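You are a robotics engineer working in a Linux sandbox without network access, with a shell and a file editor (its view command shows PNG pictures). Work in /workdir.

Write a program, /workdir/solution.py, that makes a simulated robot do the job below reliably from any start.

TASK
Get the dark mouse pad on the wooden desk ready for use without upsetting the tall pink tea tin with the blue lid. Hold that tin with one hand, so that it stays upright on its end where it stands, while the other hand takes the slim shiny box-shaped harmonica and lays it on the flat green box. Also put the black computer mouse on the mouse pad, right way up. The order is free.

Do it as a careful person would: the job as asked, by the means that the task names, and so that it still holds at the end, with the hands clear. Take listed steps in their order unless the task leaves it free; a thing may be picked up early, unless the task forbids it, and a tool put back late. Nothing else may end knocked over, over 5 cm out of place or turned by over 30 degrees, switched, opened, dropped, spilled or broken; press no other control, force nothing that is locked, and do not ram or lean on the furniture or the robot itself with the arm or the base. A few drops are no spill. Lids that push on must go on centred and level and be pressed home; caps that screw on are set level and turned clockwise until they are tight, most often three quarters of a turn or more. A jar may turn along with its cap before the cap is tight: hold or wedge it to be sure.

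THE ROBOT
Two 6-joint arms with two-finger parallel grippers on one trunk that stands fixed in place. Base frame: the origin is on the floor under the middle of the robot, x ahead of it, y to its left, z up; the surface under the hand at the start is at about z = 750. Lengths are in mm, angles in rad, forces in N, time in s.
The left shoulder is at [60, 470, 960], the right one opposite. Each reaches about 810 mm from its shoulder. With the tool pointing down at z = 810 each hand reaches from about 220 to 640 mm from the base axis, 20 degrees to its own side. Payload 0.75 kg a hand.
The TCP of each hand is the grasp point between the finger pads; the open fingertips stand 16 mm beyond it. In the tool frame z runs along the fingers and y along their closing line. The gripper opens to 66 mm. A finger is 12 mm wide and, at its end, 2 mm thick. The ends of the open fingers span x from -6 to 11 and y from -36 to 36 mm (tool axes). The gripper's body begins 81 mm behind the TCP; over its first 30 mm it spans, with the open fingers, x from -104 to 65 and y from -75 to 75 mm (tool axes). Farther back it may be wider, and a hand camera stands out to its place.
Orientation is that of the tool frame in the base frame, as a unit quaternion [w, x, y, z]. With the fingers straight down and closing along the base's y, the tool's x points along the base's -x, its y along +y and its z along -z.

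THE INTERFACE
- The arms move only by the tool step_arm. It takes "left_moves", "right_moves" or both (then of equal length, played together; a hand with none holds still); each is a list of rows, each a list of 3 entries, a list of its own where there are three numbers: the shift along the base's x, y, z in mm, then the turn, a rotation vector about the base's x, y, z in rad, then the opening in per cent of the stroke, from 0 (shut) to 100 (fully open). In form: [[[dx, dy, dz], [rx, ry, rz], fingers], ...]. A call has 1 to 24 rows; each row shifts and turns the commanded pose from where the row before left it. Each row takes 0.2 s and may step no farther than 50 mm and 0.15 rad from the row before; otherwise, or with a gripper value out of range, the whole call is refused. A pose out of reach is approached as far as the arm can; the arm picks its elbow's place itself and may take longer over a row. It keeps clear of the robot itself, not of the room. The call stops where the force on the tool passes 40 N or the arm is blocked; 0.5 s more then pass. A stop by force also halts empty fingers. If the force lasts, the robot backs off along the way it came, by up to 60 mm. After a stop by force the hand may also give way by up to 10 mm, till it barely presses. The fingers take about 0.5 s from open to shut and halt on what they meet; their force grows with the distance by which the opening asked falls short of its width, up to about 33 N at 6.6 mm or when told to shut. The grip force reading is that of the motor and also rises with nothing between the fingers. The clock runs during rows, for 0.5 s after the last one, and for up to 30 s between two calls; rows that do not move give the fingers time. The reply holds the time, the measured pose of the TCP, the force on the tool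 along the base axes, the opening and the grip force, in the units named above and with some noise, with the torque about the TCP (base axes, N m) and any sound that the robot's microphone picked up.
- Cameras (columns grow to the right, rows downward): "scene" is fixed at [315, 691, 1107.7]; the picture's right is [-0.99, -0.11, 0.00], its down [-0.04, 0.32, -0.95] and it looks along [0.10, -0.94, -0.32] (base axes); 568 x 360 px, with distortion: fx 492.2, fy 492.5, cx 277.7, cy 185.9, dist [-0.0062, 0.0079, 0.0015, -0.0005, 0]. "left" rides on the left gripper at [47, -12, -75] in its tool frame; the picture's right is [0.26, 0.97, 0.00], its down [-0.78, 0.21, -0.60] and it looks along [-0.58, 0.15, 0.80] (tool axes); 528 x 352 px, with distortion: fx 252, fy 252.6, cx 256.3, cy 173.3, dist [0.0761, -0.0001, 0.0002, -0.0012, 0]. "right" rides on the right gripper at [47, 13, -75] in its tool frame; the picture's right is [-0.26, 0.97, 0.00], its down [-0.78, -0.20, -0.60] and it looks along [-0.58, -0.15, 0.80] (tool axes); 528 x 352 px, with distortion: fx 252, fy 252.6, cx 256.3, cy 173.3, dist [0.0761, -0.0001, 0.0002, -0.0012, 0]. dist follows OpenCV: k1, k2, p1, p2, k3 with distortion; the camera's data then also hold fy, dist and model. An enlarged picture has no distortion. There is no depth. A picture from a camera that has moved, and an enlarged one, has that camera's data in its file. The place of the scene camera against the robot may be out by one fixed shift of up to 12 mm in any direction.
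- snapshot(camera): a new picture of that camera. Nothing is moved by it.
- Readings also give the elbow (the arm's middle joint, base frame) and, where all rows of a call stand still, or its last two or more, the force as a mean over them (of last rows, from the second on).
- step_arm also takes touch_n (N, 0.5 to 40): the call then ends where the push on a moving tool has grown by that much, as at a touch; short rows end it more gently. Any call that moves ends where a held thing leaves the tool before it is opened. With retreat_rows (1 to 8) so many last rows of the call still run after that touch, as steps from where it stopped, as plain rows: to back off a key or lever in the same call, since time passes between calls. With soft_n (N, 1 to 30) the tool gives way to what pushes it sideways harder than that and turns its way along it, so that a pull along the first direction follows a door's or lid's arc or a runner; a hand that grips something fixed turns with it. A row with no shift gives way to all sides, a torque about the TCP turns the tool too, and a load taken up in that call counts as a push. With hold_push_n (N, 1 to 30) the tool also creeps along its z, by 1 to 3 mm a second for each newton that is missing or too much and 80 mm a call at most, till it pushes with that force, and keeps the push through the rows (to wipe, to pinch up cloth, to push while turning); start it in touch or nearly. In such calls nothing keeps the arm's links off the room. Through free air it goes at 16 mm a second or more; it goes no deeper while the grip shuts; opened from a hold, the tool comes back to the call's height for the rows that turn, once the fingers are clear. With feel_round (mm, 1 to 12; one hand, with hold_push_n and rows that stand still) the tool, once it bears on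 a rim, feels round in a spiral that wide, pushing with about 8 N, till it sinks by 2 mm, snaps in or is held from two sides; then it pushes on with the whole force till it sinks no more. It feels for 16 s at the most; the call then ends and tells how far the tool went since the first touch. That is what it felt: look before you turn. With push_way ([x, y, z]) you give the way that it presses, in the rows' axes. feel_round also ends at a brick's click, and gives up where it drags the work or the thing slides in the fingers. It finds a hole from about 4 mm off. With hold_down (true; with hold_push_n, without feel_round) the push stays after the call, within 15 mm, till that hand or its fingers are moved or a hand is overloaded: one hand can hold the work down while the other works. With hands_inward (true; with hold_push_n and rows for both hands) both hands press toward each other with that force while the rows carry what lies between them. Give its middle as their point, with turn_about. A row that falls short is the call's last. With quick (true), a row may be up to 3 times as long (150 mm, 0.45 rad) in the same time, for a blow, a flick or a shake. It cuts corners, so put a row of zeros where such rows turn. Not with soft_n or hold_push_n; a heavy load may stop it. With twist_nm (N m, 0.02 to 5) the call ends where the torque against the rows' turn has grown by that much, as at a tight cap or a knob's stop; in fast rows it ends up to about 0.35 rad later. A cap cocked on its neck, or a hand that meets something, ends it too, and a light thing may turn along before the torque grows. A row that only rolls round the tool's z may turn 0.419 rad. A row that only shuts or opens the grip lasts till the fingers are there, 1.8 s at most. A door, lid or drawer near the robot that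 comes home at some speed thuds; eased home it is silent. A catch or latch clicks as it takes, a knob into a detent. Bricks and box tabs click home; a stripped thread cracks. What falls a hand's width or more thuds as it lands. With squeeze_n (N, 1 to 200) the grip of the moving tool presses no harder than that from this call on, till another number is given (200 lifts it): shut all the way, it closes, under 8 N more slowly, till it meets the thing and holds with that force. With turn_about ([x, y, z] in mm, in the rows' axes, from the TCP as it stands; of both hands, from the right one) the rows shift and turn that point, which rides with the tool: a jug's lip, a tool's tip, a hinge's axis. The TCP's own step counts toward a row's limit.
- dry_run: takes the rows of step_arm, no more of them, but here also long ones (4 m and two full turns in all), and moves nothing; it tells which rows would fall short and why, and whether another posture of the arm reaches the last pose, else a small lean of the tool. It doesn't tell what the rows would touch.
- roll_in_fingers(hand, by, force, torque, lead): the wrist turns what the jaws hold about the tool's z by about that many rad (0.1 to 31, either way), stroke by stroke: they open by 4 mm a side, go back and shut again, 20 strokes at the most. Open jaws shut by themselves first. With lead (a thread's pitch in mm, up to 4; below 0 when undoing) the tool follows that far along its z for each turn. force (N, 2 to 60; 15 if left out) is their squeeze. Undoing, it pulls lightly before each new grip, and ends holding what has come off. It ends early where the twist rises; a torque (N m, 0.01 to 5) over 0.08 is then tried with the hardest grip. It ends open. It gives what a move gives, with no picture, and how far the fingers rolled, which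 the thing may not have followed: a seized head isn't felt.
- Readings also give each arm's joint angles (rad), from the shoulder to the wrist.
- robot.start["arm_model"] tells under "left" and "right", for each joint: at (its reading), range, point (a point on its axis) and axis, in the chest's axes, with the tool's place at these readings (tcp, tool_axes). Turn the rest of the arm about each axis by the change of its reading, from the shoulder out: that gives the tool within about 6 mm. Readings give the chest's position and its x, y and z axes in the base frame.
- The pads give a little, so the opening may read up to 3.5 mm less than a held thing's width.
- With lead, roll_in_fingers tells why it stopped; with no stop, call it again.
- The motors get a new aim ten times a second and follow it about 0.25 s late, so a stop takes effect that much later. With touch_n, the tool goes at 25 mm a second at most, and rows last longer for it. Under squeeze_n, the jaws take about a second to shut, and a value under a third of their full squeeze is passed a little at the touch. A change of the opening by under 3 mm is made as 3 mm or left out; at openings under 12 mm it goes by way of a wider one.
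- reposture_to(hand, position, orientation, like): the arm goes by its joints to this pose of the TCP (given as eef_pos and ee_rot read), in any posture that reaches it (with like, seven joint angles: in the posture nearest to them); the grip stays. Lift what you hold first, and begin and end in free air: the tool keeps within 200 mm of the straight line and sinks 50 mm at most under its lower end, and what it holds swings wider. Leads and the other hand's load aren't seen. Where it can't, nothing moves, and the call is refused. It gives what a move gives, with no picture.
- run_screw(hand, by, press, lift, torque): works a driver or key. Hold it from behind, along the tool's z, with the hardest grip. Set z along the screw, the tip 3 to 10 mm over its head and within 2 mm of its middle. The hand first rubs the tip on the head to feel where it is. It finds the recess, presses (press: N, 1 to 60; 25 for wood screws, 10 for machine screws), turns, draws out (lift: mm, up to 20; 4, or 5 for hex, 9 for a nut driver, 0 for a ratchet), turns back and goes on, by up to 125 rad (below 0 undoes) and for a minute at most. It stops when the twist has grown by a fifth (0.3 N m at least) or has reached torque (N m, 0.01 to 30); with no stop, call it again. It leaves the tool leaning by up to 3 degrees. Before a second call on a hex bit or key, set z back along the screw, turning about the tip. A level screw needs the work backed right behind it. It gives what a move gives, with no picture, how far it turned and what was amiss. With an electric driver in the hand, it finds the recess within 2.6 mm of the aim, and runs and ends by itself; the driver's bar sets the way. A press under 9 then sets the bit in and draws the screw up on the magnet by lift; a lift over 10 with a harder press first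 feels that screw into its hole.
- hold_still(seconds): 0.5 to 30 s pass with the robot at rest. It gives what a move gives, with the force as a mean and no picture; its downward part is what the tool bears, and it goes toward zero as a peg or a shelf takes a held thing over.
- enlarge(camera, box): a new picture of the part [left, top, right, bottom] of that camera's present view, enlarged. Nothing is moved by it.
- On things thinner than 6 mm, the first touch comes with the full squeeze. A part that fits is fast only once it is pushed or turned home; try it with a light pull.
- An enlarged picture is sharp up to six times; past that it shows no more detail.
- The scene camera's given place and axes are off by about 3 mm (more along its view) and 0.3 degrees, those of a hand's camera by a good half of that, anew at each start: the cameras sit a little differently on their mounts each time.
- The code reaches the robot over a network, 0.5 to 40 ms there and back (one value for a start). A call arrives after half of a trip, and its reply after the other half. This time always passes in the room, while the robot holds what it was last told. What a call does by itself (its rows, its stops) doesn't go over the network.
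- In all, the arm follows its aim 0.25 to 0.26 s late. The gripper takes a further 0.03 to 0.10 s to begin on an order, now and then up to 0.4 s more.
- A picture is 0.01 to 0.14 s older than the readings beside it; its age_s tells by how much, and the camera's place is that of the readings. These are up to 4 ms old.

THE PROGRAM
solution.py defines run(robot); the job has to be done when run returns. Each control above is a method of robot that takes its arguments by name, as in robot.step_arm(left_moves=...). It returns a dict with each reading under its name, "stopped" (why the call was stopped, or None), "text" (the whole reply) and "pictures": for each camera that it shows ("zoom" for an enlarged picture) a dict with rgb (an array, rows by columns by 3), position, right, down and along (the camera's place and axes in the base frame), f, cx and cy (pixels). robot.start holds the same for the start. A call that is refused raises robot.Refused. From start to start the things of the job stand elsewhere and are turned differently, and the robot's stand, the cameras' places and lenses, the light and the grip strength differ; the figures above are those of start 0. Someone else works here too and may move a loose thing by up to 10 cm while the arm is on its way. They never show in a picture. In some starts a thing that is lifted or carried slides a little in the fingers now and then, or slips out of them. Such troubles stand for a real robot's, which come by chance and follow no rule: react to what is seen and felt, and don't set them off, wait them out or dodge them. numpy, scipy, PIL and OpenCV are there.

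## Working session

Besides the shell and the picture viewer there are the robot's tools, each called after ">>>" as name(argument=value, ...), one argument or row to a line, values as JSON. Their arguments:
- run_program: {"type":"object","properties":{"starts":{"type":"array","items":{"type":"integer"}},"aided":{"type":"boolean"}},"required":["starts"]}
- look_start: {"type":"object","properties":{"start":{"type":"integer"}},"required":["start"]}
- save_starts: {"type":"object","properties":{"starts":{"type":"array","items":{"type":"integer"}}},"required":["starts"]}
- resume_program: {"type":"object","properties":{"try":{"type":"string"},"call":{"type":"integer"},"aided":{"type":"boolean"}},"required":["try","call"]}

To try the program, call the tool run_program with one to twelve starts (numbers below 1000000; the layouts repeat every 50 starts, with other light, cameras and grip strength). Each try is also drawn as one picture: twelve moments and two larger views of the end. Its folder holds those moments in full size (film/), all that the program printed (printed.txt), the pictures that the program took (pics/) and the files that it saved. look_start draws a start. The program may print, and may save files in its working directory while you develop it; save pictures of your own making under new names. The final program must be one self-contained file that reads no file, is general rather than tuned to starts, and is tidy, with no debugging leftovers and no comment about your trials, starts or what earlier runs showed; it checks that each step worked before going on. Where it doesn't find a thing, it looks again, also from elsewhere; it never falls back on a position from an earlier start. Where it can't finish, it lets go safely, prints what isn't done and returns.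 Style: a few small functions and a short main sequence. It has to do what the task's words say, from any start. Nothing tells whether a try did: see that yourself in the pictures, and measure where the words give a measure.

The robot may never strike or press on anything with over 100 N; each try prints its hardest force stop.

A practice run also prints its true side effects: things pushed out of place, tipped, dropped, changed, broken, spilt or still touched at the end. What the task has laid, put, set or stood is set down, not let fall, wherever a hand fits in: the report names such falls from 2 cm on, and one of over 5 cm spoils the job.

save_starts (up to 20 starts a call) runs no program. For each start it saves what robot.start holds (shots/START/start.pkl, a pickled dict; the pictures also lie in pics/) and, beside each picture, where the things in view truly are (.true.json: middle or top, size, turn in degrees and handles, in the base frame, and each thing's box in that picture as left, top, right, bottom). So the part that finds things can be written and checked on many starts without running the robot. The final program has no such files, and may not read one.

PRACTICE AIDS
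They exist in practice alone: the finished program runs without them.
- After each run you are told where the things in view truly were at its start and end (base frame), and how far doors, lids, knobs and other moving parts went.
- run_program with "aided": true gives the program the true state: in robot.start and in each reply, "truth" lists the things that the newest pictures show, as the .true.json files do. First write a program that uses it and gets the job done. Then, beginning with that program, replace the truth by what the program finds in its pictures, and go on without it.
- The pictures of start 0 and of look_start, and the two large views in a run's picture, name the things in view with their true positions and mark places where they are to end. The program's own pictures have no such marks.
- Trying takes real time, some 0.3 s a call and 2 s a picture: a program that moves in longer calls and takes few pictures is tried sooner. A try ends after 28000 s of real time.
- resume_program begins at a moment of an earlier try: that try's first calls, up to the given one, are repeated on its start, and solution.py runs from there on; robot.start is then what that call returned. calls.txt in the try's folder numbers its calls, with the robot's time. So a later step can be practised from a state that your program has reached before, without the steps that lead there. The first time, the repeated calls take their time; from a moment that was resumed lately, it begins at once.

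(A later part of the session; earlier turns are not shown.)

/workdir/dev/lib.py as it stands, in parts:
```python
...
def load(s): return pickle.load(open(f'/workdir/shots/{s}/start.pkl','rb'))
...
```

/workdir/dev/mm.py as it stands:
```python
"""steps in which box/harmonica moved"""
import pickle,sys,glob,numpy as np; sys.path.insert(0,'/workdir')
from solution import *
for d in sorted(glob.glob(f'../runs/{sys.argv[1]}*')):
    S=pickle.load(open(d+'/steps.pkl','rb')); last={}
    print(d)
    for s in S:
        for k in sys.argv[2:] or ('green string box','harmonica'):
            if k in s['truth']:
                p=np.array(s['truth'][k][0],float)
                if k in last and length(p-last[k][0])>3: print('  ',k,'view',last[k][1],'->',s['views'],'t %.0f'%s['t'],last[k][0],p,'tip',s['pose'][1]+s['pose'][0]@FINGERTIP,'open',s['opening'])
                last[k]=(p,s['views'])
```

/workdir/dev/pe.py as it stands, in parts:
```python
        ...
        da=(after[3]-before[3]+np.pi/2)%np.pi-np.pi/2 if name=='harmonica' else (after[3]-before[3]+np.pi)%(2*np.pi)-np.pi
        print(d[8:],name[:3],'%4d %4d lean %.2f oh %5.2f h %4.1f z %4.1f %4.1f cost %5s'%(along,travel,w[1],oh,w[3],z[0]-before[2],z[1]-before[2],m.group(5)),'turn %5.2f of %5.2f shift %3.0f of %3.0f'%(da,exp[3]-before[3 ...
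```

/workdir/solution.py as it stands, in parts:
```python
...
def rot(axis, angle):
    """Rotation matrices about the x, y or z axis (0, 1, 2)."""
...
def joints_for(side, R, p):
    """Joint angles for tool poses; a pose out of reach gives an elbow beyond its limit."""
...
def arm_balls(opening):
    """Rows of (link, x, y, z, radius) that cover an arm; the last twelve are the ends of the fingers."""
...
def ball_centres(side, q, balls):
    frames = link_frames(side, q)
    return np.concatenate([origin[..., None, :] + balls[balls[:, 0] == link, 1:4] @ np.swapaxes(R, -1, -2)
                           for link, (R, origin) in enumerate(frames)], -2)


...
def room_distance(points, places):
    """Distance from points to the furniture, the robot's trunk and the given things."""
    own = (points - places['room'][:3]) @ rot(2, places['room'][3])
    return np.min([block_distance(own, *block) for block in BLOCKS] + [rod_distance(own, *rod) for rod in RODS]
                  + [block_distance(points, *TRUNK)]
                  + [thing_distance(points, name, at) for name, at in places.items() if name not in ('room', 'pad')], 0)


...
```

```bash
cd /workdir/dev; export OMP_NUM_THREADS=1 OPENBLAS_NUM_THREADS=1; cat > cs.py <<'E'
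"""clearance to the room at the end of steps where it is small or there was a stop"""
import pickle,sys,glob,numpy as np; sys.path.insert(0,'/workdir')
from solution import *
for d in sorted(sum([glob.glob(f'../runs/{r}*') for r in sys.argv[1:]],[])):
    try: S=pickle.load(open(d+'/steps.pkl','rb')); P=pickle.load(open(d+'/state.pkl','rb'))[1]
    except Exception: continue
    for s in S:
        if s['views']<11: continue
        B=arm_balls(s['opening']); q=joints_for(s['side'],*s['pose']); C=ball_centres(s['side'],q,B)
        g=room_distance(C,{'room':P['room']})-B[:,4]; i=g.argmin(); stop='force' in str(s['r']['stopped'])
        if g[i]<2 or stop: print(d[8:],s['views'],'%.0f'%s['t'],'gap %.0f'%g[i],B[i],(C[i]-P['room'][:3])@rot(2,P['room'][3]),'q',q[:3],'F',s['r'][s['side']+'_wrist_force'],'STOP'*stop)
E
python cs.py 042 039 037 | cut -c1-200
```

```text
037_start27 16 358 gap 7 [  1.  40. -12.   0.  31.] [-212.58 -329.54  290.25] q [0.82 1.05 0.99] F [-6.8, -11.6, 2.7] STOP
037_start27 22 487 gap 2 [  1.  40. -12.   0.  31.] [-209.67 -348.9   320.51] q [0.77 0.94 1.07] F [-17.1, -17.6, 3.0] 
037_start27 22 489 gap -1 [  1.  40. -12.   0.  31.] [-207.16 -348.24  314.04] q [0.76 0.97 1.06] F [-15.2, -14.9, 5.0] 
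037_start27 22 492 gap -2 [  1.  40. -12.   0.  31.] [-205.51 -346.66  306.16] q [0.76 0.99 1.07] F [-4.7, -3.9, 8.5] 
037_start27 22 493 gap -2 [  1.  40. -12.   0.  31.] [-205.5  -346.65  306.2 ] q [0.76 0.99 1.07] F [-12.1, -12.5, 3.0] 
037_start27 22 494 gap -3 [  1.  40. -12.   0.  31.] [-205.29 -346.89  306.2 ] q [0.76 0.99 1.07] F [1.7, 3.8, 3.7] 
037_start46 18 262 gap 2 [  1. 140.   0.   0.  25.] [-189.71 -319.5   263.13] q [0.74 1.04 0.87] F [-1.0, 1.0, 5.1] 
037_start46 18 267 gap 1 [  1. 140.   0.   0.  25.] [-189.17 -320.14  260.79] q [0.74 1.04 0.88] F [-4.7, -3.4, 3.2] 
037_start46 18 269 gap 1 [  1. 140.   0.   0.  25.] [-187.61 -318.74  252.18] q [0.74 1.07 0.86] F [-20.3, -17.7, 6.2] 
037_start96 18 262 gap 2 [  1. 140.   0.   0.  25.] [-186.89 -318.27  261.52] q [0.74 1.06 0.84] F [-15.8, -15.4, 3.8] 
037_start96 18 266 gap 1 [  1. 110.   0.   0.  25.] [-201.83 -333.9   236.18] q [0.74 1.16 0.77] F [-16.9, -14.3, 7.5] 
039_start11 13 176 gap 45 [  0.  55. -24. 300.  33.] [-254.02 -333.72  286.39] q [0.91 1.14 0.76] F [-18.1, -22.6, 3.2] STOP
039_start11 24 433 gap 11 [  1.  40. -12.   0.  31.] [-212.22 -319.27  274.03] q [0.81 1.13 0.67] F [-23.3, -23.8, 2.1] STOP
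039_start11 24 434 gap 16 [  1.  40. -12.   0.  31.] [-216.01 -316.41  273.88] q [0.82 1.13 0.71] F [-17.1, -18.5, 0.9] STOP
039_start34 27 400 gap -2 [  1. 110.   0.   0.  25.] [-182.14 -320.23  267.91] q [0.82 1.05 0.9 ] F [-5.1, -5.2, 4.0] 
039_start34 29 408 gap 0 [ 1. 80.  0.  0. 25.] [-201.71 -338.18  273.99] q [0.83 1.06 0.88] F [3.4, 5.8, 4.7] 
039_start34 29 413 gap -0 [ 1. 80.  0.  0. 25.] [-201.4  -338.92  273.18] q [0.83 1.06 0.89] F [-0.2, -0.8, 3.0] 
039_start34 29 415 gap -1 [ 1. 80.  0.  0. 25.] [-199.44 -334.69  260.28] q [0.83 1.11 0.84] F [-18.3, -20.9, 6.2] 
039_start34 29 417 gap -1 [ 1. 80.  0.  0. 25.] [-197.41 -330.88  234.74] q [0.83 1.19 0.79] F [-12.7, -13.6, 6.7] 
039_start34 29 420 gap -1 [ 1. 80.  0.  0. 25.] [-197.14 -330.59  232.64] q [0.83 1.2  0.79] F [-17.9, -21.6, 7.5] 
039_start46 18 264 gap -2 [  1. 140.   0.   0.  25.] [-186.16 -321.49  264.37] q [0.73 1.05 0.83] F [4.0, 4.8, 4.1] 
039_start46 18 266 gap 1 [  1. 140.   0.   0.  25.] [-181.46 -317.29  253.97] q [0.73 1.1  0.74] F [-23.6, -20.7, 4.6] 
039_start46 18 271 gap 1 [  1. 110.   0.   0.  25.] [-201.93 -336.64  260.59] q [0.73 1.11 0.73] F [-11.1, -9.4, 3.4] 
039_start46 18 274 gap -0 [  1. 110.   0.   0.  25.] [-200.68 -335.53  237.01] q [0.73 1.17 0.75] F [-9.1, -8.4, 5.1] 
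039_start46 18 275 gap -1 [  1. 110.   0.   0.  25.] [-199.35 -335.43  231.51] q [0.73 1.18 0.73] F [-21.3, -18.2, 7.6] 
039_start46 18 277 gap -2 [  1. 110.   0.   0.  25.] [-199.17 -335.82  233.02] q [0.73 1.18 0.73] F [15.6, 15.1, -9.7] 
039_start48 18 292 gap 1 [  1. 140.   0.   0.  25.] [-188.3  -320.05  264.51] q [0.75 1.04 0.86] F [4.3, 5.0, 5.9] 
039_start48 18 296 gap -0 [  1. 140.   0.   0.  25.] [-187.43 -320.4   261.69] q [0.75 1.05 0.86] F [-11.8, -11.1, 3.6] 
039_start48 18 297 gap 1 [  1. 140.   0.   0.  25.] [-186.35 -318.29  253.46] q [0.75 1.08 0.84] F [-20.5, -20.1, 5.1] 
042_start46 16 253 gap -1 [  1. 140.   0.   0.  25.] [-179.67 -319.59  264.49] q [0.72 1.08 0.75] F [-20.4, -16.9, 4.4] 
042_start46 18 261 gap -1 [  1. 140.   0.   0.  25.] [-185.43 -320.69  261.4 ] q [0.73 1.05 0.84] F [-3.6, -2.2, 3.9] 
042_start46 18 263 gap -1 [  1. 140.   0.   0.  25.] [-182.35 -319.1   255.63] q [0.73 1.08 0.8 ] F [-22.4, -20.0, 3.1] 
042_start46 18 268 gap -1 [  1. 140.   0.   0.  25.] [-181.68 -319.65  254.91] q [0.73 1.08 0.79] F [-10.2, -9.5, 3.1] 
042_start46 18 269 gap -1 [  1. 140.   0.   0.  25.] [-181.52 -319.5   253.89] q [0.73 1.09 0.79] F [-10.6, -8.4, 5.2] 
042_start46 18 270 gap -1 [  1. 140.   0.   0.  25.] [-181.08 -319.12  249.04] q [0.73 1.1  0.79] F [-21.1, -18.7, 4.9] 
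042_start46 18 272 gap -1 [  1. 140.   0.   0.  25.] [-179.99 -318.73  226.29] q [0.73 1.15 0.8 ] F [-9.8, -8.8, 6.1] 
042_start48 16 244 gap -0 [  1. 110.   0.   0.  25.] [-200.92 -336.02  270.05] q [0.74 1.09 0.73] F [-23.0, -22.5, 3.4] 
042_start48 18 252 gap 0 [  1. 110.   0.   0.  25.] [-201.04 -335.59  264.06] q [0.74 1.1  0.75] F [-22.5, -22.0, 3.4] 
042_start48 18 256 gap -0 [  1. 110.   0.   0.  25.] [-200.41 -335.03  262.34] q [0.74 1.11 0.73] F [-4.9, -3.1, 2.0] 
042_start48 18 257 gap -0 [  1. 110.   0.   0.  25.] [-200.5  -335.11  261.91] q [0.74 1.11 0.74] F [5.7, 6.8, 4.7] 
042_start48 18 258 gap -0 [  1. 110.   0.   0.  25.] [-200.74 -335.32  259.63] q [0.74 1.11 0.75] F [6.4, 7.0, 3.4] 
042_start48 18 260 gap -1 [  1. 110.   0.   0.  25.] [-199.17 -334.46  235.09] q [0.74 1.17 0.76] F [-10.6, -9.1, 5.4] 
042_start48 18 262 gap -2 [  1. 110.   0.   0.  25.] [-197.89 -333.31  231.86] q [0.74 1.18 0.73] F [-21.9, -23.0, 5.5] 
042_start48 18 264 gap -2 [  1. 110.   0.   0.  25.] [-197.87 -333.3   232.87] q [0.74 1.18 0.73] F [-3.7, -5.8, -6.6] 
042_start48 23 412 gap -1 [  4.   2. -36.  12.   4.] [ -14.43 -340.18   83.66] q [0.77 1.06 0.74] F [5.6, 19.2, 8.3] 
042_start48 23 414 gap -2 [  4.   2. -36.  12.   4.] [ -13.56 -340.63   78.13] q [0.77 1.05 0.79] F [11.9, 37.6, 2.7] 
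042_start48 23 414 gap -0 [  4.   2. -36.  12.   4.] [ -13.8  -339.03   78.24] q [0.78 1.05 0.79] F [1.7, 2.0, -0.2] STOP
042_start48 25 420 gap -1 [  4.   2. -36.  12.   4.] [ -14.17 -340.46   77.57] q [0.78 1.02 0.86] F [2.5, 18.1, 9.7] 
042_start48 25 423 gap -1 [  4.   2. -36.  12.   4.] [ -12.69 -339.77   75.29] q [0.78 1.06 0.79] F [-5.9, -6.6, 0.4] STOP
042_start48 25 431 gap 2 [  1. 140.   0.   0.  25.] [-182.71 -316.89  258.34] q [0.75 1.08 0.79] F [21.0, 28.4, -3.6] 
042_start48 25 434 gap 2 [  4.  -8. -65. -88.  17.] [ -65.59 -324.05  142.01] q [0.75 1.08 0.8 ] F [2.7, 12.7, -4.5] 
042_start48 25 438 gap 1 [  1. 110.   0.   0.  25.] [-201.46 -333.81  242.68] q [0.75 1.14 0.78] F [-13.2, 5.3, 16.5] 
042_start48 25 439 gap 1 [  1. 110.   0.   0.  25.] [-201.46 -333.81  242.68] q [0.75 1.14 0.78] F [-3.1, 17.9, 17.2] 
042_start48 25 441 gap 1 [  1. 110.   0.   0.  25.] [-201.81 -334.13  243.85] q [0.75 1.14 0.79] F [13.0, 34.2, 12.7] 
042_start48 25 442 gap 1 [  1. 110.   0.   0.  25.] [-201.86 -334.18  243.65] q [0.75 1.14 0.79] F [11.1, 32.5, 12.2] 
042_start48 25 443 gap 1 [  1. 110.   0.   0.  25.] [-201.92 -334.22  244.45] q [0.75 1.14 0.79] F [9.1, 30.7, 11.7] 
042_start48 25 444 gap 2 [  1. 110.   0.   0.  25.] [-202.24 -334.52  245.73] q [0.75 1.13 0.8 ] F [-7.5, -5.7, 0.7] STOP
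042_start48 25 446 gap -2 [  4.   2. -36.  12.   4.] [  -5.93 -341.49   32.26] q [0.77 1.13 0.79] F [8.6, 13.8, -2.4] 
042_start96 18 268 gap -0 [  1. 140.   0.   0.  25.] [-188.27 -321.    262.31] q [0.73 1.05 0.86] F [1.5, 3.2, 4.5] 
042_start96 18 274 gap -0 [  1. 140.   0.   0.  25.] [-188.22 -320.96  259.67] q [0.73 1.05 0.87] F [-3.4, -2.6, 3.0] 
042_start96 18 275 gap -1 [  1. 140.   0.   0.  25.] [-184.64 -320.06  250.15] q [0.73 1.09 0.83] F [-21.6, -19.5, 5.7] 
042_start96 18 277 gap 0 [  1. 140.   0.   0.  25.] [-182.47 -318.15  223.89] q [0.73 1.15 0.81] F [-20.5, -18.2, 7.4] 
042_start96 18 279 gap 1 [  1. 140.   0.   0.  25.] [-181.44 -317.26  221.74] q [0.73 1.17 0.79] F [-21.7, -19.8, 7.8] 
042_start98 16 236 gap 1 [  1. 140.   0.   0.  25.] [-181.86 -317.16  264.01] q [0.74 1.08 0.73] F [-20.9, -21.0, 3.3] 
042_start98 18 244 gap 1 [  1. 140.   0.   0.  25.] [-188.5  -319.17  263.72] q [0.75 1.05 0.84] F [-4.0, -2.0, 4.1] 
042_start98 23 404 gap -3 [  4.   2. -36.  12.   4.] [ -25.08 -341.97   68.58] q [0.77 1.09 0.74] F [-3.4, 2.5, 3.7] 
042_start98 23 406 gap -3 [  4.   2. -36.  12.   4.] [ -25.3  -341.84   66.39] q [0.77 1.08 0.76] F [0.9, 0.4, -0.5] STOP
042_start98 24 413 gap -0 [ 4.  2. -3. 12.  4.] [   9.83 -339.47   57.02] q [0.75 1.08 0.8 ] F [24.2, 24.2, -7.0] 
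042_start98 24 415 gap -2 [ 4.  2. -3. 12.  4.] [   6.72 -341.28   24.91] q [0.75 1.12 0.84] F [-6.9, -5.3, 5.9] 
042_start98 24 416 gap -1 [   4.  -87.   -5. -120.   28.] [  -9.52 -315.95  180.13] q [0.75 1.14 0.8 ] F [-22.2, -21.5, 5.8] 
042_start98 25 446 gap -3 [  4.   2. -36.  12.   4.] [ -29.9  -342.21   68.52] q [0.79 0.97 0.97] F [-5.4, -1.9, 4.9] 
042_start98 27 453 gap -1 [  4.   2. -36.  12.   4.] [ -29.45 -340.47   70.85] q [0.79 0.96 0.97] F [-3.9, -3.5, 2.8] 
```

```bash
cd /workdir/dev; export OMP_NUM_THREADS=1 OPENBLAS_NUM_THREADS=1; sed -e "s/,\[k for k in b\['truth'\] if 'button' in k or 'wheel' in k\])/,'own',((after-before)[:3]@rot(2,before[3]+da\/2))[:2].round(),'per travel',np.r_[((after-before)[:3]@rot(2,before[3]+da\/2))[:2]\/(abs(travel),travel),100*da\/travel])/" pe.py > pe3.py; python pe3.py 025 026 027 028 029 030 031 036 037 039 042 2>&1 | sort -k2,2 -k3,3n -k8,8n | awk '{$5=$6=$9=$10=$11=$12=$13=$14=$15=$16=$17=$18=$19=$20=$21=$22=$23="";print}' | tr -s ' '
```

```text
030_start27 har 0 22 oh -0.16 own [-2. 14.] per travel [-0.11 0.64 -0.64]
037_start27 har 0 22 oh -0.14 own [-3. 18.] per travel [-0.12 0.84 -0.39]
031_start79 har 38 54 oh -0.00 own [-0. 34.] per travel [-0.01 0.62 1.12]
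030_start29 har 38 54 oh 0.10 own [ 5. 35.] per travel [0.09 0.64 1.23]
037_start96 mou -42 -90 oh -0.19 own [ 11. -54.] per travel [ 0.13 0.6 -1.15]
037_start46 mou -42 -90 oh -0.11 own [ 16. -53.] per travel [ 0.18 0.59 -1.17]
037_start48 mou -42 -90 oh 0.04 own [ 14. -59.] per travel [ 0.16 0.66 -1.09]
037_start98 mou -42 -90 oh 0.07 own [ 11. -54.] per travel [ 0.13 0.6 -1.16]
039_start11 mou -42 -70 oh 0.09 own [ 8. -40.] per travel [ 0.12 0.58 -1.09]
025_start17 mou -42 -38 oh 0.11 own [ -0. -27.] per travel [-0.01 0.7 -1.23]
026_start38 mou -42 90 oh 0.19 own [ 7. 59.] per travel [ 0.08 0.65 -1.15]
025_start30 mou -42 54 oh 0.22 own [ 4. 34.] per travel [ 0.08 0.62 -0.86]
026_start30 mou -42 54 oh 0.23 own [ 7. 32.] per travel [ 0.14 0.59 -0.8 ]
025_start23 mou -42 38 oh 0.32 own [ 1. 26.] per travel [ 0.04 0.7 -0.9 ]
037_start46 mou -42 -38 oh 0.53 own [ -2. -26.] per travel [-0.06 0.67 -1.32]
031_start50 mou -42 38 oh 0.78 own [ 5. 31.] per travel [ 0.12 0.81 -0.95]
042_start46 mou -42 38 oh 0.82 own [ 8. 29.] per travel [ 0.21 0.75 -0.82]
028_start31 mou -42 -38 oh 0.83 own [ 2. -20.] per travel [ 0.06 0.54 -0.86]
030_start29 mou -42 38 oh 0.84 own [ 5. 19.] per travel [ 0.13 0.51 -0.86]
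031_start79 mou -42 22 oh 0.84 own [ 6. 16.] per travel [ 0.29 0.74 -0.91]
042_start98 mou -42 38 oh 0.84 own [ 8. 20.] per travel [ 0.2 0.53 -0.72]
029_start29 mou -42 38 oh 0.85 own [ 7. 20.] per travel [ 0.19 0.54 -0.92]
031_start51 mou -42 -38 oh 0.85 own [ 3. -27.] per travel [ 0.09 0.71 -0.85]
042_start96 mou -42 90 oh 0.85 own [-0. 55.] per travel [-0. 0.61 -0.98]
031_start62 mou -42 38 oh 0.86 own [ 6. 31.] per travel [ 0.17 0.82 -0.86]
039_start34 mou -42 -22 oh 0.87 own [ 3. -8.] per travel [ 0.12 0.38 -0.77]
026_start20 mou -42 -38 oh 0.88 own [ 2. -20.] per travel [ 0.04 0.53 -0.86]
031_start55 mou -42 -54 oh 0.88 own [ 5. -39.] per travel [ 0.09 0.72 -0.82]
031_start57 mou -42 54 oh 0.89 own [ 6. 54.] per travel [ 0.11 1.01 -0.43]
036_start47 mou -42 -54 oh 0.89 own [ 10. -27.] per travel [ 0.18 0.5 -1.02]
039_start34 mou -42 -38 oh 0.89 own [ 5. -18.] per travel [ 0.12 0.47 -0.8 ]
028_start26 mou -42 38 oh 0.90 own [ 1. 44.] per travel [ 0.03 1.16 -0.26]
039_start46 mou -42 22 oh 0.91 own [ 0. 18.] per travel [ 0. 0.8 -0.61]
039_start46 mou -42 54 oh 0.93 own [ 9. 25.] per travel [ 0.17 0.46 -0.36]
025_start28 mou -42 54 oh 0.96 own [ 5. 39.] per travel [ 0.09 0.72 -0.65]
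031_start70 mou -42 -90 oh 0.97 own [ 7. -52.] per travel [ 0.08 0.58 -1.07]
037_start70 mou -42 -90 oh 0.97 own [ 10. -60.] per travel [ 0.11 0.67 -0.99]
026_start39 mou -42 54 oh 0.98 own [ 8. 42.] per travel [ 0.14 0.78 -0.47]
026_start20 mou -42 -90 oh 0.99 own [ 11. -20.] per travel [ 0.12 0.22 -0.54]
042_start98 mou -42 38 oh 0.99 own [ 5. 26.] per travel [ 0.14 0.69 -0.71]
042_start98 mou -42 22 oh 1.00 own [ 3. 12.] per travel [ 0.15 0.55 -0.59]
042_start48 mou -42 70 oh 1.01 own [10. 41.] per travel [ 0.14 0.59 -0.68]
042_start96 mou -42 90 oh 1.04 own [13. 47.] per travel [ 0.15 0.52 -0.51]
042_start46 mou -42 110 oh 1.06 own [25. 60.] per travel [ 0.22 0.54 -0.57]
039_start34 mou -42 -70 oh 1.18 own [ 13. -28.] per travel [ 0.18 0.41 -0.67]
027_start35 mou -18 -38 oh 0.97 own [ -6. -37.] per travel [-0.16 0.99 -0.06]
042_start48 mou -14 54 oh 1.04 own [ 2. 36.] per travel [ 0.04 0.66 -0.54]
042_start98 mou -14 54 oh 1.04 own [ 0. 36.] per travel [ 0. 0.66 -0.68]
039_start11 mou -14 90 oh 1.06 own [-8. 67.] per travel [-0.09 0.75 -0.42]
042_start46 mou -14 38 oh 1.09 own [ 0. 29.] per travel [ 0.01 0.77 -0.32]
039_start48 mou -14 54 oh 1.11 own [-2. 24.] per travel [-0.03 0.45 -0.48]
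042_start96 mou -14 38 oh 1.12 own [ 2. 28.] per travel [ 0.04 0.73 -0.48]
039_start46 mou -14 90 oh 1.13 own [-8. 55.] per travel [-0.09 0.61 -0.39]
037_start98 mou -6 38 oh 0.78 own [-6. 41.] per travel [-0.15 1.09 -0.34]
037_start98 mou -6 22 oh 0.87 own [-1. 17.] per travel [-0.04 0.76 -0.21]
037_start98 mou -6 38 oh 1.00 own [ 1. 16.] per travel [ 0.02 0.42 -0.46]
037_start48 mou -6 38 oh 1.03 own [-1. 22.] per travel [-0.02 0.58 -0.43]
037_start98 mou -6 38 oh 1.03 own [-0. 12.] per travel [-0.01 0.33 -0.07]
037_start96 mou -6 70 oh 1.08 own [-4. 45.] per travel [-0.06 0.64 -0.16]
037_start96 mou -6 38 oh 1.10 own [-5. 24.] per travel [-0.14 0.63 0.05]
037_start46 mou -6 90 oh 1.12 own [-5. 61.] per travel [-0.06 0.67 -0.17]
042_start98 mou 42 -70 oh -0.24 own [ -1. -33.] per travel [-0.01 0.47 1.07]
042_start48 mou 42 -54 oh -0.13 own [ -6. -27.] per travel [-0.11 0.5 1.13]
039_start46 mou 42 -90 oh 0.06 own [-10. -51.] per travel [-0.11 0.57 1.07]
042_start46 mou 42 -70 oh 0.23 own [-10. -46.] per travel [-0.15 0.66 0.88]
025_start29 mou 42 -38 oh 0.40 own [ -3. -26.] per travel [-0.09 0.68 0.94]
026_start38 mou 42 -38 oh 0.55 own [ -4. -23.] per travel [-0.1 0.6 1.3]
028_start37 mou 42 -38 oh 0.66 own [ -4. -20.] per travel [-0.12 0.54 1.3 ]
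026_start36 mou 42 -38 oh 0.68 own [ -2. -21.] per travel [-0.05 0.57 1.23]
025_start23 mou 42 -38 oh 0.73 own [ -3. -24.] per travel [-0.07 0.64 1.08]
037_start48 mou 42 38 oh 0.73 own [-8. 10.] per travel [-0.22 0.28 0.42]
025_start30 mou 42 -38 oh 0.78 own [ -4. -23.] per travel [-0.11 0.6 1.29]
026_start30 mou 42 -54 oh 0.79 own [ -3. -33.] per travel [-0.06 0.62 1.38]
```

```bash
cd /workdir/dev; export OMP_NUM_THREADS=1 OPENBLAS_NUM_THREADS=1; python mm.py 039_start34 "tea tin" "mouse pad"; grep -n "tin\|pressed\|held" ../runs/039_start34/notes.txt | cut -c1-150; cat > td.py <<'E'
import pickle,sys,glob,numpy as np
for d in sorted(sum([glob.glob(f'../runs/{r}*') for r in sys.argv[1:]],[])):
    try: S=pickle.load(open(d+'/steps.pkl','rb'))
    except Exception: continue
    out=[]
    for k in ('tea tin','mouse pad'):
        T=[s['truth'][k] for s in S if k in s['truth']]
        if T: out.append('%s %2.0f (%.0f deg, tilt %s)'%(k[-3:],np.linalg.norm(np.subtract(T[-1][0],T[0][0])),T[-1][1]-T[0][1],max(t[2] or 0 for t in T)))
    if out: print(d[8:],*out,end=' | ')
E
python td.py 028 029 030 031 035 036 037 039 042
```

```text
../runs/039_start34
5:[3] search tin [573.07 210.17 753.     1.2 ] [0.94, 0.94]
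6:[8] search tin [571.72 216.3  753.     1.21] [0.91, 0.91, 0.64]
7:[11] search tin [569.31 217.37 753.     1.23] [0.86, 0.86, 0.5]
12:[11] tin grip [3.99 0.61 0.01 0.14] 0.00
13:[12] close tin [0.39 0.88 0.   0.02] [0.25 0.83] 0.91 0.91
14:[12] pressed 4.88 [1.79 0.39 1.24] [-13.6   6.5  10.7] 54.6
15:[12] held [3.1  0.01 1.16] [-14.4   7.7   9.5] 53.8 7.1
21:[13] STOP right 159.70 stopped in row 10 (right hand): the held thing left the tool; the commanded pose is now the measured [-1.2 -2.8  0. ] [ 1.09
30:[16] STOP right 207.00 stopped in row 5 (right hand): the held thing left the tool; the commanded pose is now the measured  [-0.7 -1.2  0.6] [ 1.09
39:[19] STOP right 260.80 stopped in row 23 (right hand): the held thing left the tool; the commanded pose is now the measured [-1.7 -4.4 -0.2] [ 1.12
51:[24] tin after [564.37 224.15 865.28] [-1.2  0.6 12.3] 52.3 6.6
52:[25] close tin [ 16.89 -10.23   0.    -0.03] [ 16.12 -11.13] 0.91 0.46
53:[27] search tin [585.94 208.28 753.     1.19] [0.87, 0.83]
70:[36] STOP right 558.90 stopped in row 11 (right hand): the held thing left the tool; the commanded pose is now the measured [ -9.9 -12.4  -0.6] [ 0
028_start21 tin  5 (0 deg, tilt 1) pad  2 (0 deg, tilt 0) | 028_start22 tin 14 (6 deg, tilt 4) pad  4 (0 deg, tilt 0) | 028_start26 tin  9 (0 deg, tilt 2) pad  4 (-1 deg, tilt 0) | 028_start31 tin 10 (-3 deg, tilt 2) pad  2 (0 deg, tilt 0) | 028_start32 tin  8 (0 deg, tilt 1) pad  3 (-1 deg, tilt 0) | 028_start33 tin  5 (0 deg, tilt 0) pad  3 (-1 deg, tilt 0) | 028_start37 tin  6 (-1 deg, tilt 1) pad  2 (0 deg, tilt 0) | 029_start27 tin 13 (-9 deg, tilt 0) pad  3 (-1 deg, tilt 0) | 029_start29 tin 28 (5 deg, tilt 5) pad  5 (-1 deg, tilt 0) | 030_start27 tin  9 (1 deg, tilt 2) pad  5 (-1 deg, tilt 0) | 030_start29 tin  6 (0 deg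, tilt 2) pad  3 (-1 deg, tilt 0) | 031_start50 tin 10 (0 deg, tilt 0) pad  4 (-1 deg, tilt 0) | 031_start51 tin  4 (0 deg, tilt 0) pad  3 (-1 deg, tilt 0) | 031_start53 tin  9 (0 deg, tilt 2) pad  3 (0 deg, tilt 0) | 031_start55 tin  8 (3 deg, tilt 1) pad  3 (-1 deg, tilt 0) | 031_start57 tin 10 (2 deg, tilt 2) pad  4 (0 deg, tilt 0) | 031_start62 tin  7 (0 deg, tilt 0) pad  4 (-1 deg, tilt 0) | 031_start70 tin  7 (1 deg, tilt 0) pad  4 (-1 deg, tilt 0) | 031_start79 tin  9 (-1 deg, tilt 1) pad  5 (-1 deg, tilt 0) | 036_start3 tin 17 (0 deg, tilt 0) pad  9 (1 deg, tilt 0) | 036_start47 tin  7 (1 deg, tilt 1) pad  4 (1 deg, tilt 0) | 037_start27 tin 14 (-9 deg, tilt 1) pad  4 (-1 deg, tilt 0) | 037_start46 tin  8 (-2 deg, tilt 3) pad  3 (0 deg, tilt 0) | 037_start48 tin  3 (0 deg, tilt 1) pad  2 (-1 deg, tilt 0) | 037_start70 tin  7 (1 deg, tilt 0) pad  3 (-1 deg, tilt 0) | 037_start96 tin  6 (-2 deg, tilt 0) pad  2 (0 deg, tilt 0) | 037_start98 tin 13 (1 deg, tilt 1) pad  5 (0 deg, tilt 0) | 039_start11 tin 10 (0 deg, tilt 3) pad  4 (-1 deg, tilt 0) | 039_start34 tin 21 (1 deg, tilt 1) pad  8 (-2 deg, tilt 0) | 039_start46 tin  6 (-1 deg, tilt 2) pad  2 (0 deg, tilt 0) | 039_start48 tin  6 (0 deg, tilt 0) pad  3 (-1 deg, tilt 0) | 042_start46 tin 19 (-1 deg, tilt 2) pad 18 (0 deg, tilt 0) | 042_start48 tin  3 (1 deg, tilt 1) pad  3 (1 deg, tilt 0) | 042_start96 tin 24 (-2 deg, tilt 1) pad 23 (-1 deg, tilt 0) | 042_start98 tin  4 (0 deg, tilt 0) pad  3 (-1 deg, tilt 0) | 
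```

```bash
cd /workdir; cp -r src old/src_042; wc -l src/*.py; cat src/p1_geometry.py src/p2_arm.py
```

```text
  189 src/p1_geometry.py
  154 src/p2_arm.py
  216 src/p3_vision.py
  155 src/p4_survey.py
  515 src/p5_skills.py
   30 src/w2_mouse.py
   29 src/w3_zoom.py
   35 src/w4_roll.py
   38 src/w5_drag.py
   44 src/w6_buttons.py
   31 src/w7_hook.py
   24 src/w8_front.py
   41 src/x0_log.py
   23 src/x1_slack.py
 1524 total
"""Hold the tea tin while the harmonica goes onto the green box, then put the mouse on its pad.

Lengths are in mm and angles in rad. A thing's place is (x, y, z of its underside, yaw).
"""
from contextlib import suppress
from itertools import accumulate, product

import cv2
import numpy as np
from scipy.optimize import least_squares
from scipy.spatial.transform import Rotation

RNG = np.random.default_rng(0)
UP = np.array([0., 0, 1])


class Trouble(Exception):
    """A step could not be done."""


# ---------------------------------------------------------------- geometry

def rot(axis, angle):
    """Rotation matrices about the x, y or z axis (0, 1, 2)."""
    angle = np.asarray(angle, float)
    i, j = (axis + 1) % 3, (axis + 2) % 3
    R = np.zeros(angle.shape + (3, 3))
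    R[..., axis, axis] = 1
    R[..., i, i] = R[..., j, j] = np.cos(angle)
    R[..., j, i], R[..., i, j] = np.sin(angle), -np.sin(angle)
    return R


def turn(vector):
    return Rotation.from_rotvec(vector).as_matrix()


def turn_between(start, end):
    return Rotation.from_matrix(end @ start.T).as_rotvec()


def apply(R, v):
    return np.einsum('...ij,...j->...i', R, v)


def length(v):
    return np.sqrt(np.einsum('...i,...i', v, v))


def placed(points, place):
    """Points of a thing's own frame in the base frame."""
    return points @ rot(2, place[3]).T + place[:3]


def optimise(cost, low, high, first=1500, rounds=8):
    """Random search in a box for the row of least cost; cost takes many rows at once."""
    low, high = np.array(low, float), np.array(high, float)
    rows = RNG.uniform(low, high, (first, len(low)))
    costs = cost(rows)
    for spread in np.geomspace(.15, .015, rounds):
        best = np.argsort(costs)[:20]
        tries = np.repeat(rows[best], 12, 0)
        tries = np.clip(tries + RNG.normal(0, spread, tries.shape) * (high - low), low, high)
        rows, costs = np.vstack([rows[best], tries]), np.r_[costs[best], cost(tries)]
    return rows[np.argmin(costs)], costs.min()


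# ---------------------------------------------------------------- the robot's build

SHOULDER = {'left': np.array([60., 470, 960]), 'right': np.array([60., -470, 960])}
JOINT_SIGNS = {'left': np.array([-1, 1, 1, -1, 1, -1]), 'right': np.ones(6)}
UPPER_ARM, FOREARM, HAND = np.array([59.55, 0, 300]), 300., 199.7
JOINT_LOW = np.array([-2.9, -1.7, .65, -2.8, .2, -2.95])
JOINT_HIGH = np.array([2.9, 1.18, 3.0, 2.8, 2.12, 2.95])
FLANGE = rot(1, np.pi / 2)
DOWN = np.diag([-1., 1, -1])
STROKE = 66.
FINGERTIP = np.array([5., 0, 16])


def link_frames(side, q):
    """Axes and origin of upper arm, forearm, wrist, hand and tool for joint angles q."""
    upper = rot(2, q[..., 0]) @ rot(1, q[..., 1])
    elbow = SHOULDER[side] + upper @ UPPER_ARM
    fore = upper @ rot(1, q[..., 2] - np.pi / 2)
    wrist = elbow + FOREARM * fore[..., 0]
    rolled = fore @ rot(0, q[..., 3])
    bent = rolled @ rot(1, q[..., 4])
    tool = bent @ rot(0, q[..., 5]) @ FLANGE
    return [(upper, SHOULDER[side] + 0 * elbow), (fore, elbow), (rolled, wrist), (bent, wrist),
            (tool, wrist + HAND * tool[..., 2])]


def tool_pose(side, q):
    return link_frames(side, q)[-1]


def joints_for(side, R, p):
    """Joint angles for tool poses; a pose out of reach gives an elbow beyond its limit."""
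    w = p - HAND * R[..., 2] - SHOULDER[side]
    upper, kink, far = length(UPPER_ARM), np.arctan2(UPPER_ARM[0], UPPER_ARM[2]), length(w)
    at_shoulder = np.arccos(np.clip((upper**2 + far**2 - FOREARM**2) / (2 * upper * far), -1, 1))
    at_elbow = np.arccos(np.clip((upper**2 + FOREARM**2 - far**2) / (2 * upper * FOREARM), -1, 1))
    q1 = np.arctan2(w[..., 1], w[..., 0])
    q2 = np.arctan2(length(w[..., :2]), w[..., 2]) - at_shoulder - kink
    q3 = np.pi - at_elbow + kink - np.maximum(far - upper - FOREARM, 0) / 100
    M = np.swapaxes(rot(2, q1) @ rot(1, q2 + q3 - np.pi / 2), -1, -2) @ R @ FLANGE.T
    return np.stack([q1, q2, q3, np.arctan2(M[..., 1, 0], -M[..., 2, 0]),
                     np.arccos(np.clip(M[..., 0, 0], -1, 1)), np.arctan2(M[..., 0, 1], M[..., 0, 2])], -1)


def beads(link, start, end, radius, count):
    return [(link, *centre, radius) for centre in np.linspace(start, end, count)]


def arm_balls(opening):
    """Rows of (link, x, y, z, radius) that cover an arm; the last twelve are the ends of the fingers."""
    balls = (beads(0, (0, 0, 120), (0, 0, 300), 30, 5) + beads(0, (55, -24, 300), (55, 24, 300), 33, 2)
             + beads(1, (40, -12, 0), (40, 12, 0), 31, 2) + beads(1, (80, 0, 0), (200, 0, 0), 25, 5)
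             + beads(2, (-75, 0, 0), (0, 0, 0), 34, 4) + beads(3, (25, 0, 12), (50, 0, 12), 35, 2)
             + beads(4, (-5, 0, -120), (-50, 0, -122), 24, 3) + beads(4, (-87, -5, -120), (-87, 5, -120), 28, 2)
             + beads(4, (-8, -65, -88), (-8, 65, -88), 17, 6) + beads(4, (11, -65, -88), (11, 65, -88), 17, 6)
             + beads(4, (54, -12, -86), (54, 12, -86), 16, 2))
    for z, x, out, radius in ((-60, (-17, 19), 17, 14), (-40, (-11, 15), 16, 12), (-20, (-6, 12), 11, 9),
                              (-3, (0, 8), 6, 6), (12, (2, 8), 3, 4)):
        for y in (-opening / 2 - out, opening / 2 + out):
            balls += beads(4, (x[0], y, z), (x[1], y, z), radius, 2)
    return np.array(balls)


def ball_centres(side, q, balls):
    frames = link_frames(side, q)
    return np.concatenate([origin[..., None, :] + balls[balls[:, 0] == link, 1:4] @ np.swapaxes(R, -1, -2)
                           for link, (R, origin) in enumerate(frames)], -2)


# ---------------------------------------------------------------- the desk and its things

DESK, PAD_TOP, BOX_TOP = 750., 753., 761.
SIZE = {'pad': (270, 328, 3), 'box': (105, 105, 11), 'tin': (76, 76, 116),
        'harmonica': (102, 28, 21), 'mouse': (117, 63, 38)}

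# The furniture to keep clear of, as blocks (two corners) and rods (two ends, radius), in the frame of the room,
# which is where the survey finds the mouse pad.
BLOCKS = np.array([[(-177, -620, 0), (245, -343, 398)],      # computer case
                   [(170, -110, 125), (230, 455, 465)],      # monitor
                   [(125, -30, 455), (230, 390, 515)],       # its lamp
                   [(200, -110, 0), (400, 455, 150)],        # what stands under it
                   [(101, -310, 0), (245, -166, 5)],         # coaster
                   [(-50, 160, 0), (105, 490, 40)]], float)  # keyboard
RODS = [((222, -253, 0), (222, -253, 240), 42),              # bottle
        ((-204, 208, 250), (-222, 191, 170), 42),            # microphone
        ((-222, 191, 170), (-235, 183, 105), 26),            # its plug
        ((-187, 229, 155), (-146, 274, 155), 28),            # its boom
        ((-146, 274, 155), (92, 515, 250), 30),
        ((11, 430, 260), (77, 499, 300), 36),
        ((92, 515, 250), (234, 657, 65), 35)]
TRUNK = np.array([(-400, -900, 700), (175, 900, 835)], float)


def block_distance(points, low, high):
    beyond = np.maximum(low - points, points - high)
    return length(np.maximum(beyond, 0)) + np.minimum(beyond.max(-1), 0)


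def rod_distance(points, start, end, radius):
    way = np.subtract(end, start)
    share = np.clip((points - start) @ way / (way @ way), 0, 1)
    return length(points - start - share[..., None] * way) - radius


def thing_distance(points, name, place):
    half, rounding = np.array(SIZE[name]) / 2, min(SIZE[name]) / 6
    own = (points - place[:3]) @ rot(2, place[3]) - half * UP
    return block_distance(own, rounding - half, half - rounding) - rounding


def core(name):
    """Rows of (x, y, z, radius): balls along the middle of a thing that about fill it."""
    long, wide, high = SIZE[name]
    return np.array([(x, 0, high / 2, wide / 2) for x in np.linspace(wide - long, long - wide, 5) / 2])


def room_distance(points, places):
    """Distance from points to the furniture, the robot's trunk and the given things."""
    own = (points - places['room'][:3]) @ rot(2, places['room'][3])
    return np.min([block_distance(own, *block) for block in BLOCKS] + [rod_distance(own, *rod) for rod in RODS]
                  + [block_distance(points, *TRUNK)]
                  + [thing_distance(points, name, at) for name, at in places.items() if name not in ('room', 'pad')], 0)


# ---------------------------------------------------------------- moving an arm

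STILL = (0 * UP, 0 * UP)
NO_LOAD = np.zeros((0, 5))


def usual_errors(side):
    """Columns: usual errors of an arm. Those of the joints shift the tool (three) or turn it about the TCP (three)."""
    q = joints_for(side, DOWN, np.array([420, np.sign(SHOULDER[side][1]) * 130, 880]))
    (R, p), (moved_R, moved_p) = tool_pose(side, q), tool_pose(side, q + np.eye(6) / 1000)
    usual = np.diag(np.repeat([1, 1, .004, 1.5], 3))
    usual[:6, :6] = np.linalg.inv(1000 * np.c_[(moved_p - p) / 4, turn_between(R, moved_R) / .035].T)
    return usual


class Arm:
    """One arm. Its joint angles and poses are the readings corrected by the calibration."""
    SLACK = .021  # the shoulder's friction gives way only once the command leads it by this angle

    def __init__(self, robot, side):
        self.robot, self.side, self.reading, self.opening = robot, side, robot.start, STROKE
        self.error = np.zeros(12)  # joint offsets, then turn and shift of the camera on its mount
        self.usual, self.other, self.lead, self.bearing, self.load = usual_errors(side), None, 0, 0, NO_LOAD
        picture, (R, p) = robot.start['pictures'][side], self.pose()
        axes = np.array([picture['right'], picture['down'], picture['along']]).T
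        self.mount = Rotation.from_matrix(R.T @ axes).as_matrix(), R.T @ (picture['position'] - p)

    def read(self, name):
        return np.array(self.reading[f'{self.side}_{name}'])

    def read_joints(self):
        return np.delete(self.read('joint angles'), 2) * JOINT_SIGNS[self.side]

    def joints(self):
        return self.read_joints() + self.error[:6]

    def pose(self):
        return tool_pose(self.side, self.joints())

    def step(self, rows, **options):
        """Plays rows of (shift, turn); tells whether all of them ran.

        A stop takes the lead from both arms, so an arm that is to keep bearing down takes that up again.
        """
        if self.other.bearing and not self.other.lead:
            self.other.press(self.other.bearing)
        parts = [int(max(length(shift) / 48, length(spin) / .14)) + 1 for shift, spin in rows]
        rows = [[(shift / count).tolist(), (spin / count).tolist(), 100 * float(self.opening) / STROKE]
                for (shift, spin), count in zip(rows, parts) for _ in range(count)]
        for first in range(0, len(rows), 24):
            moves = {f'{self.side}_moves': rows[first:first + 24]}
            self.reading = self.other.reading = self.robot.step_arm(**moves, **options)
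            if self.reading['stopped']:
                self.lead = self.other.lead = 0
                return False
        return True

    def follow(self, path, pace=28):
        """Goes through a list of joint angles, by about pace mm a row; tells whether nothing stopped it."""
        q = densely(np.vstack([self.joints(), *path]), .002) - self.error[:6]
        leads = list(accumulate(8 * np.diff(q[:, 1]), lambda lead, more: np.clip(lead + more, -self.SLACK, self.SLACK),
                                initial=self.lead))
        q[:, 1] += leads
        self.lead = leads[-1]
        R, p = tool_pose(self.side, q)
        time = np.r_[0, np.cumsum(np.maximum(length(np.diff(p, axis=0)), 250 * np.abs(np.diff(q, axis=0)).sum(1)))]
        marks = np.abs(time - np.linspace(0, time[-1], int(time[-1] / pace) + 2)[:, None]).argmin(1)
        return self.step([(p[b] - p[a], turn_between(R[a], R[b])) for a, b in zip(marks, marks[1:])] + [STILL])

    def settle(self, R, p, within, pace=14):
        """Goes straight to a pose and makes up for what the soft joints leave short; tells whether it got there."""
        for _ in range(4):
            now_R, now_p = self.pose()
            if length(p - now_p) < within and length(turn_between(now_R, R)) < within / 75:
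                break
            if not self.follow([joints_for(self.side, R, np.linspace(now_p, p, 6)[1:])], pace):
                break
        return length(p - self.pose()[1]) < 2 * within

    def press(self, depth):
        """Bears down by the soft shoulder alone, about half a newton a millimetre; tells how far the tool sank."""
        q, p = self.joints(), self.pose()[1]
        q[1] += depth / length(p - SHOULDER[self.side])
        if self.follow([q], 3):
            self.lead += q[1] - self.joints()[1]
        return p[2] - self.pose()[1][2]

    def grip(self, opening, **options):
        self.opening = opening
        return self.step([STILL] * 3, **options)

    def clearance(self, q, places, opening=STROKE, other_q=None, low=False):
        """Room in mm round the arm and its load at q; below zero also where a joint is beyond its limit.

        With low, the ends of the fingers and the load may come down to the desk.
        """
        balls, other = np.vstack([arm_balls(opening), self.load]), arm_balls(STROKE)
        centres = ball_centres(self.side, q, balls)
        others = ball_centres(self.other.side, self.other.joints() if other_q is None else other_q, other)
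        apart = np.sqrt(np.maximum((centres**2).sum(-1)[..., None] - 2 * centres @ others.T + (others**2).sum(-1), 0))
        gaps = np.minimum(room_distance(centres, places), (apart - other[:, 4]).min(-1) - 15) - balls[:, 4]
        above = (centres[..., 2] - balls[:, 4])[..., :-12 - len(self.load) if low else None] - PAD_TOP + 6
        joint_room = np.minimum(q - JOINT_LOW, JOINT_HIGH - q).min(-1)
        return np.minimum(np.minimum(gaps.min(-1), above.min(-1)), np.where(joint_room > 0, np.inf, 300 * joint_room))

    def travel(self, goal, places):
        """Goes round the obstacles to the joint angles goal; after a stop it first goes back a little."""
        for _ in range(3):
            path = densely([self.joints(), *route(self.joints(), goal, lambda q: self.clearance(q, places))], .03)
            if self.follow(path):
                return
            self.follow(path[length(path - self.joints()).argmin()::-1][:6], 14)
        raise Trouble(f'the {self.side} arm is blocked')


def densely(path, step):
    return np.vstack([np.linspace(a, b, int(np.abs(b - a).max() / step) + 2) for a, b in zip(path, path[1:])])


def route(start, goal, clearance):
    """A short path in joint space, by two random trees; only its ends may pass close to things."""
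    ends, spare = np.array([start, goal]), clearance(np.array([start, goal])) - 3

    def free_part(a, b):
        q = densely([a, b], .03)
        need = np.minimum(wanted, (spare + 40 * length(q[:, None] - ends)).min(1))
        return q[np.cumprod(clearance(q) >= need) > 0]

    def free(a, b):
        part = free_part(a, b)
        return len(part) and np.allclose(part[-1], b)

    wanted, trees = 30, [[[start]], [[goal]]]
    if free(start, goal):
        return [goal]
    for count in range(2400):
        wanted = 30 - count / 100
        tree, opposite = trees[count % 2], trees[1 - count % 2]
        aim = np.clip(start + (goal - start) * RNG.random() + RNG.normal(0, .5, 6), JOINT_LOW, JOINT_HIGH)
        branch = min(tree, key=lambda path: length(path[-1] - aim))
        part = free_part(branch[-1], aim)
        if len(part) > 2:
            tree.append(branch + [part[-2]])
            other = min(opposite, key=lambda path: length(path[-1] - part[-2]))
            if free(part[-2], other[-1]):
                path = densely((tree[-1] + other[::-1])[::-1 if count % 2 else 1], .1)
                for _ in range(80):
                    a, b = sorted(RNG.choice(len(path), 2, replace=False))
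                    if free(path[a], path[b]):
                        path[a:b + 1] = np.linspace(path[a], path[b], b + 1 - a)
                return path
    raise Trouble('there is no free way for the arm')
```

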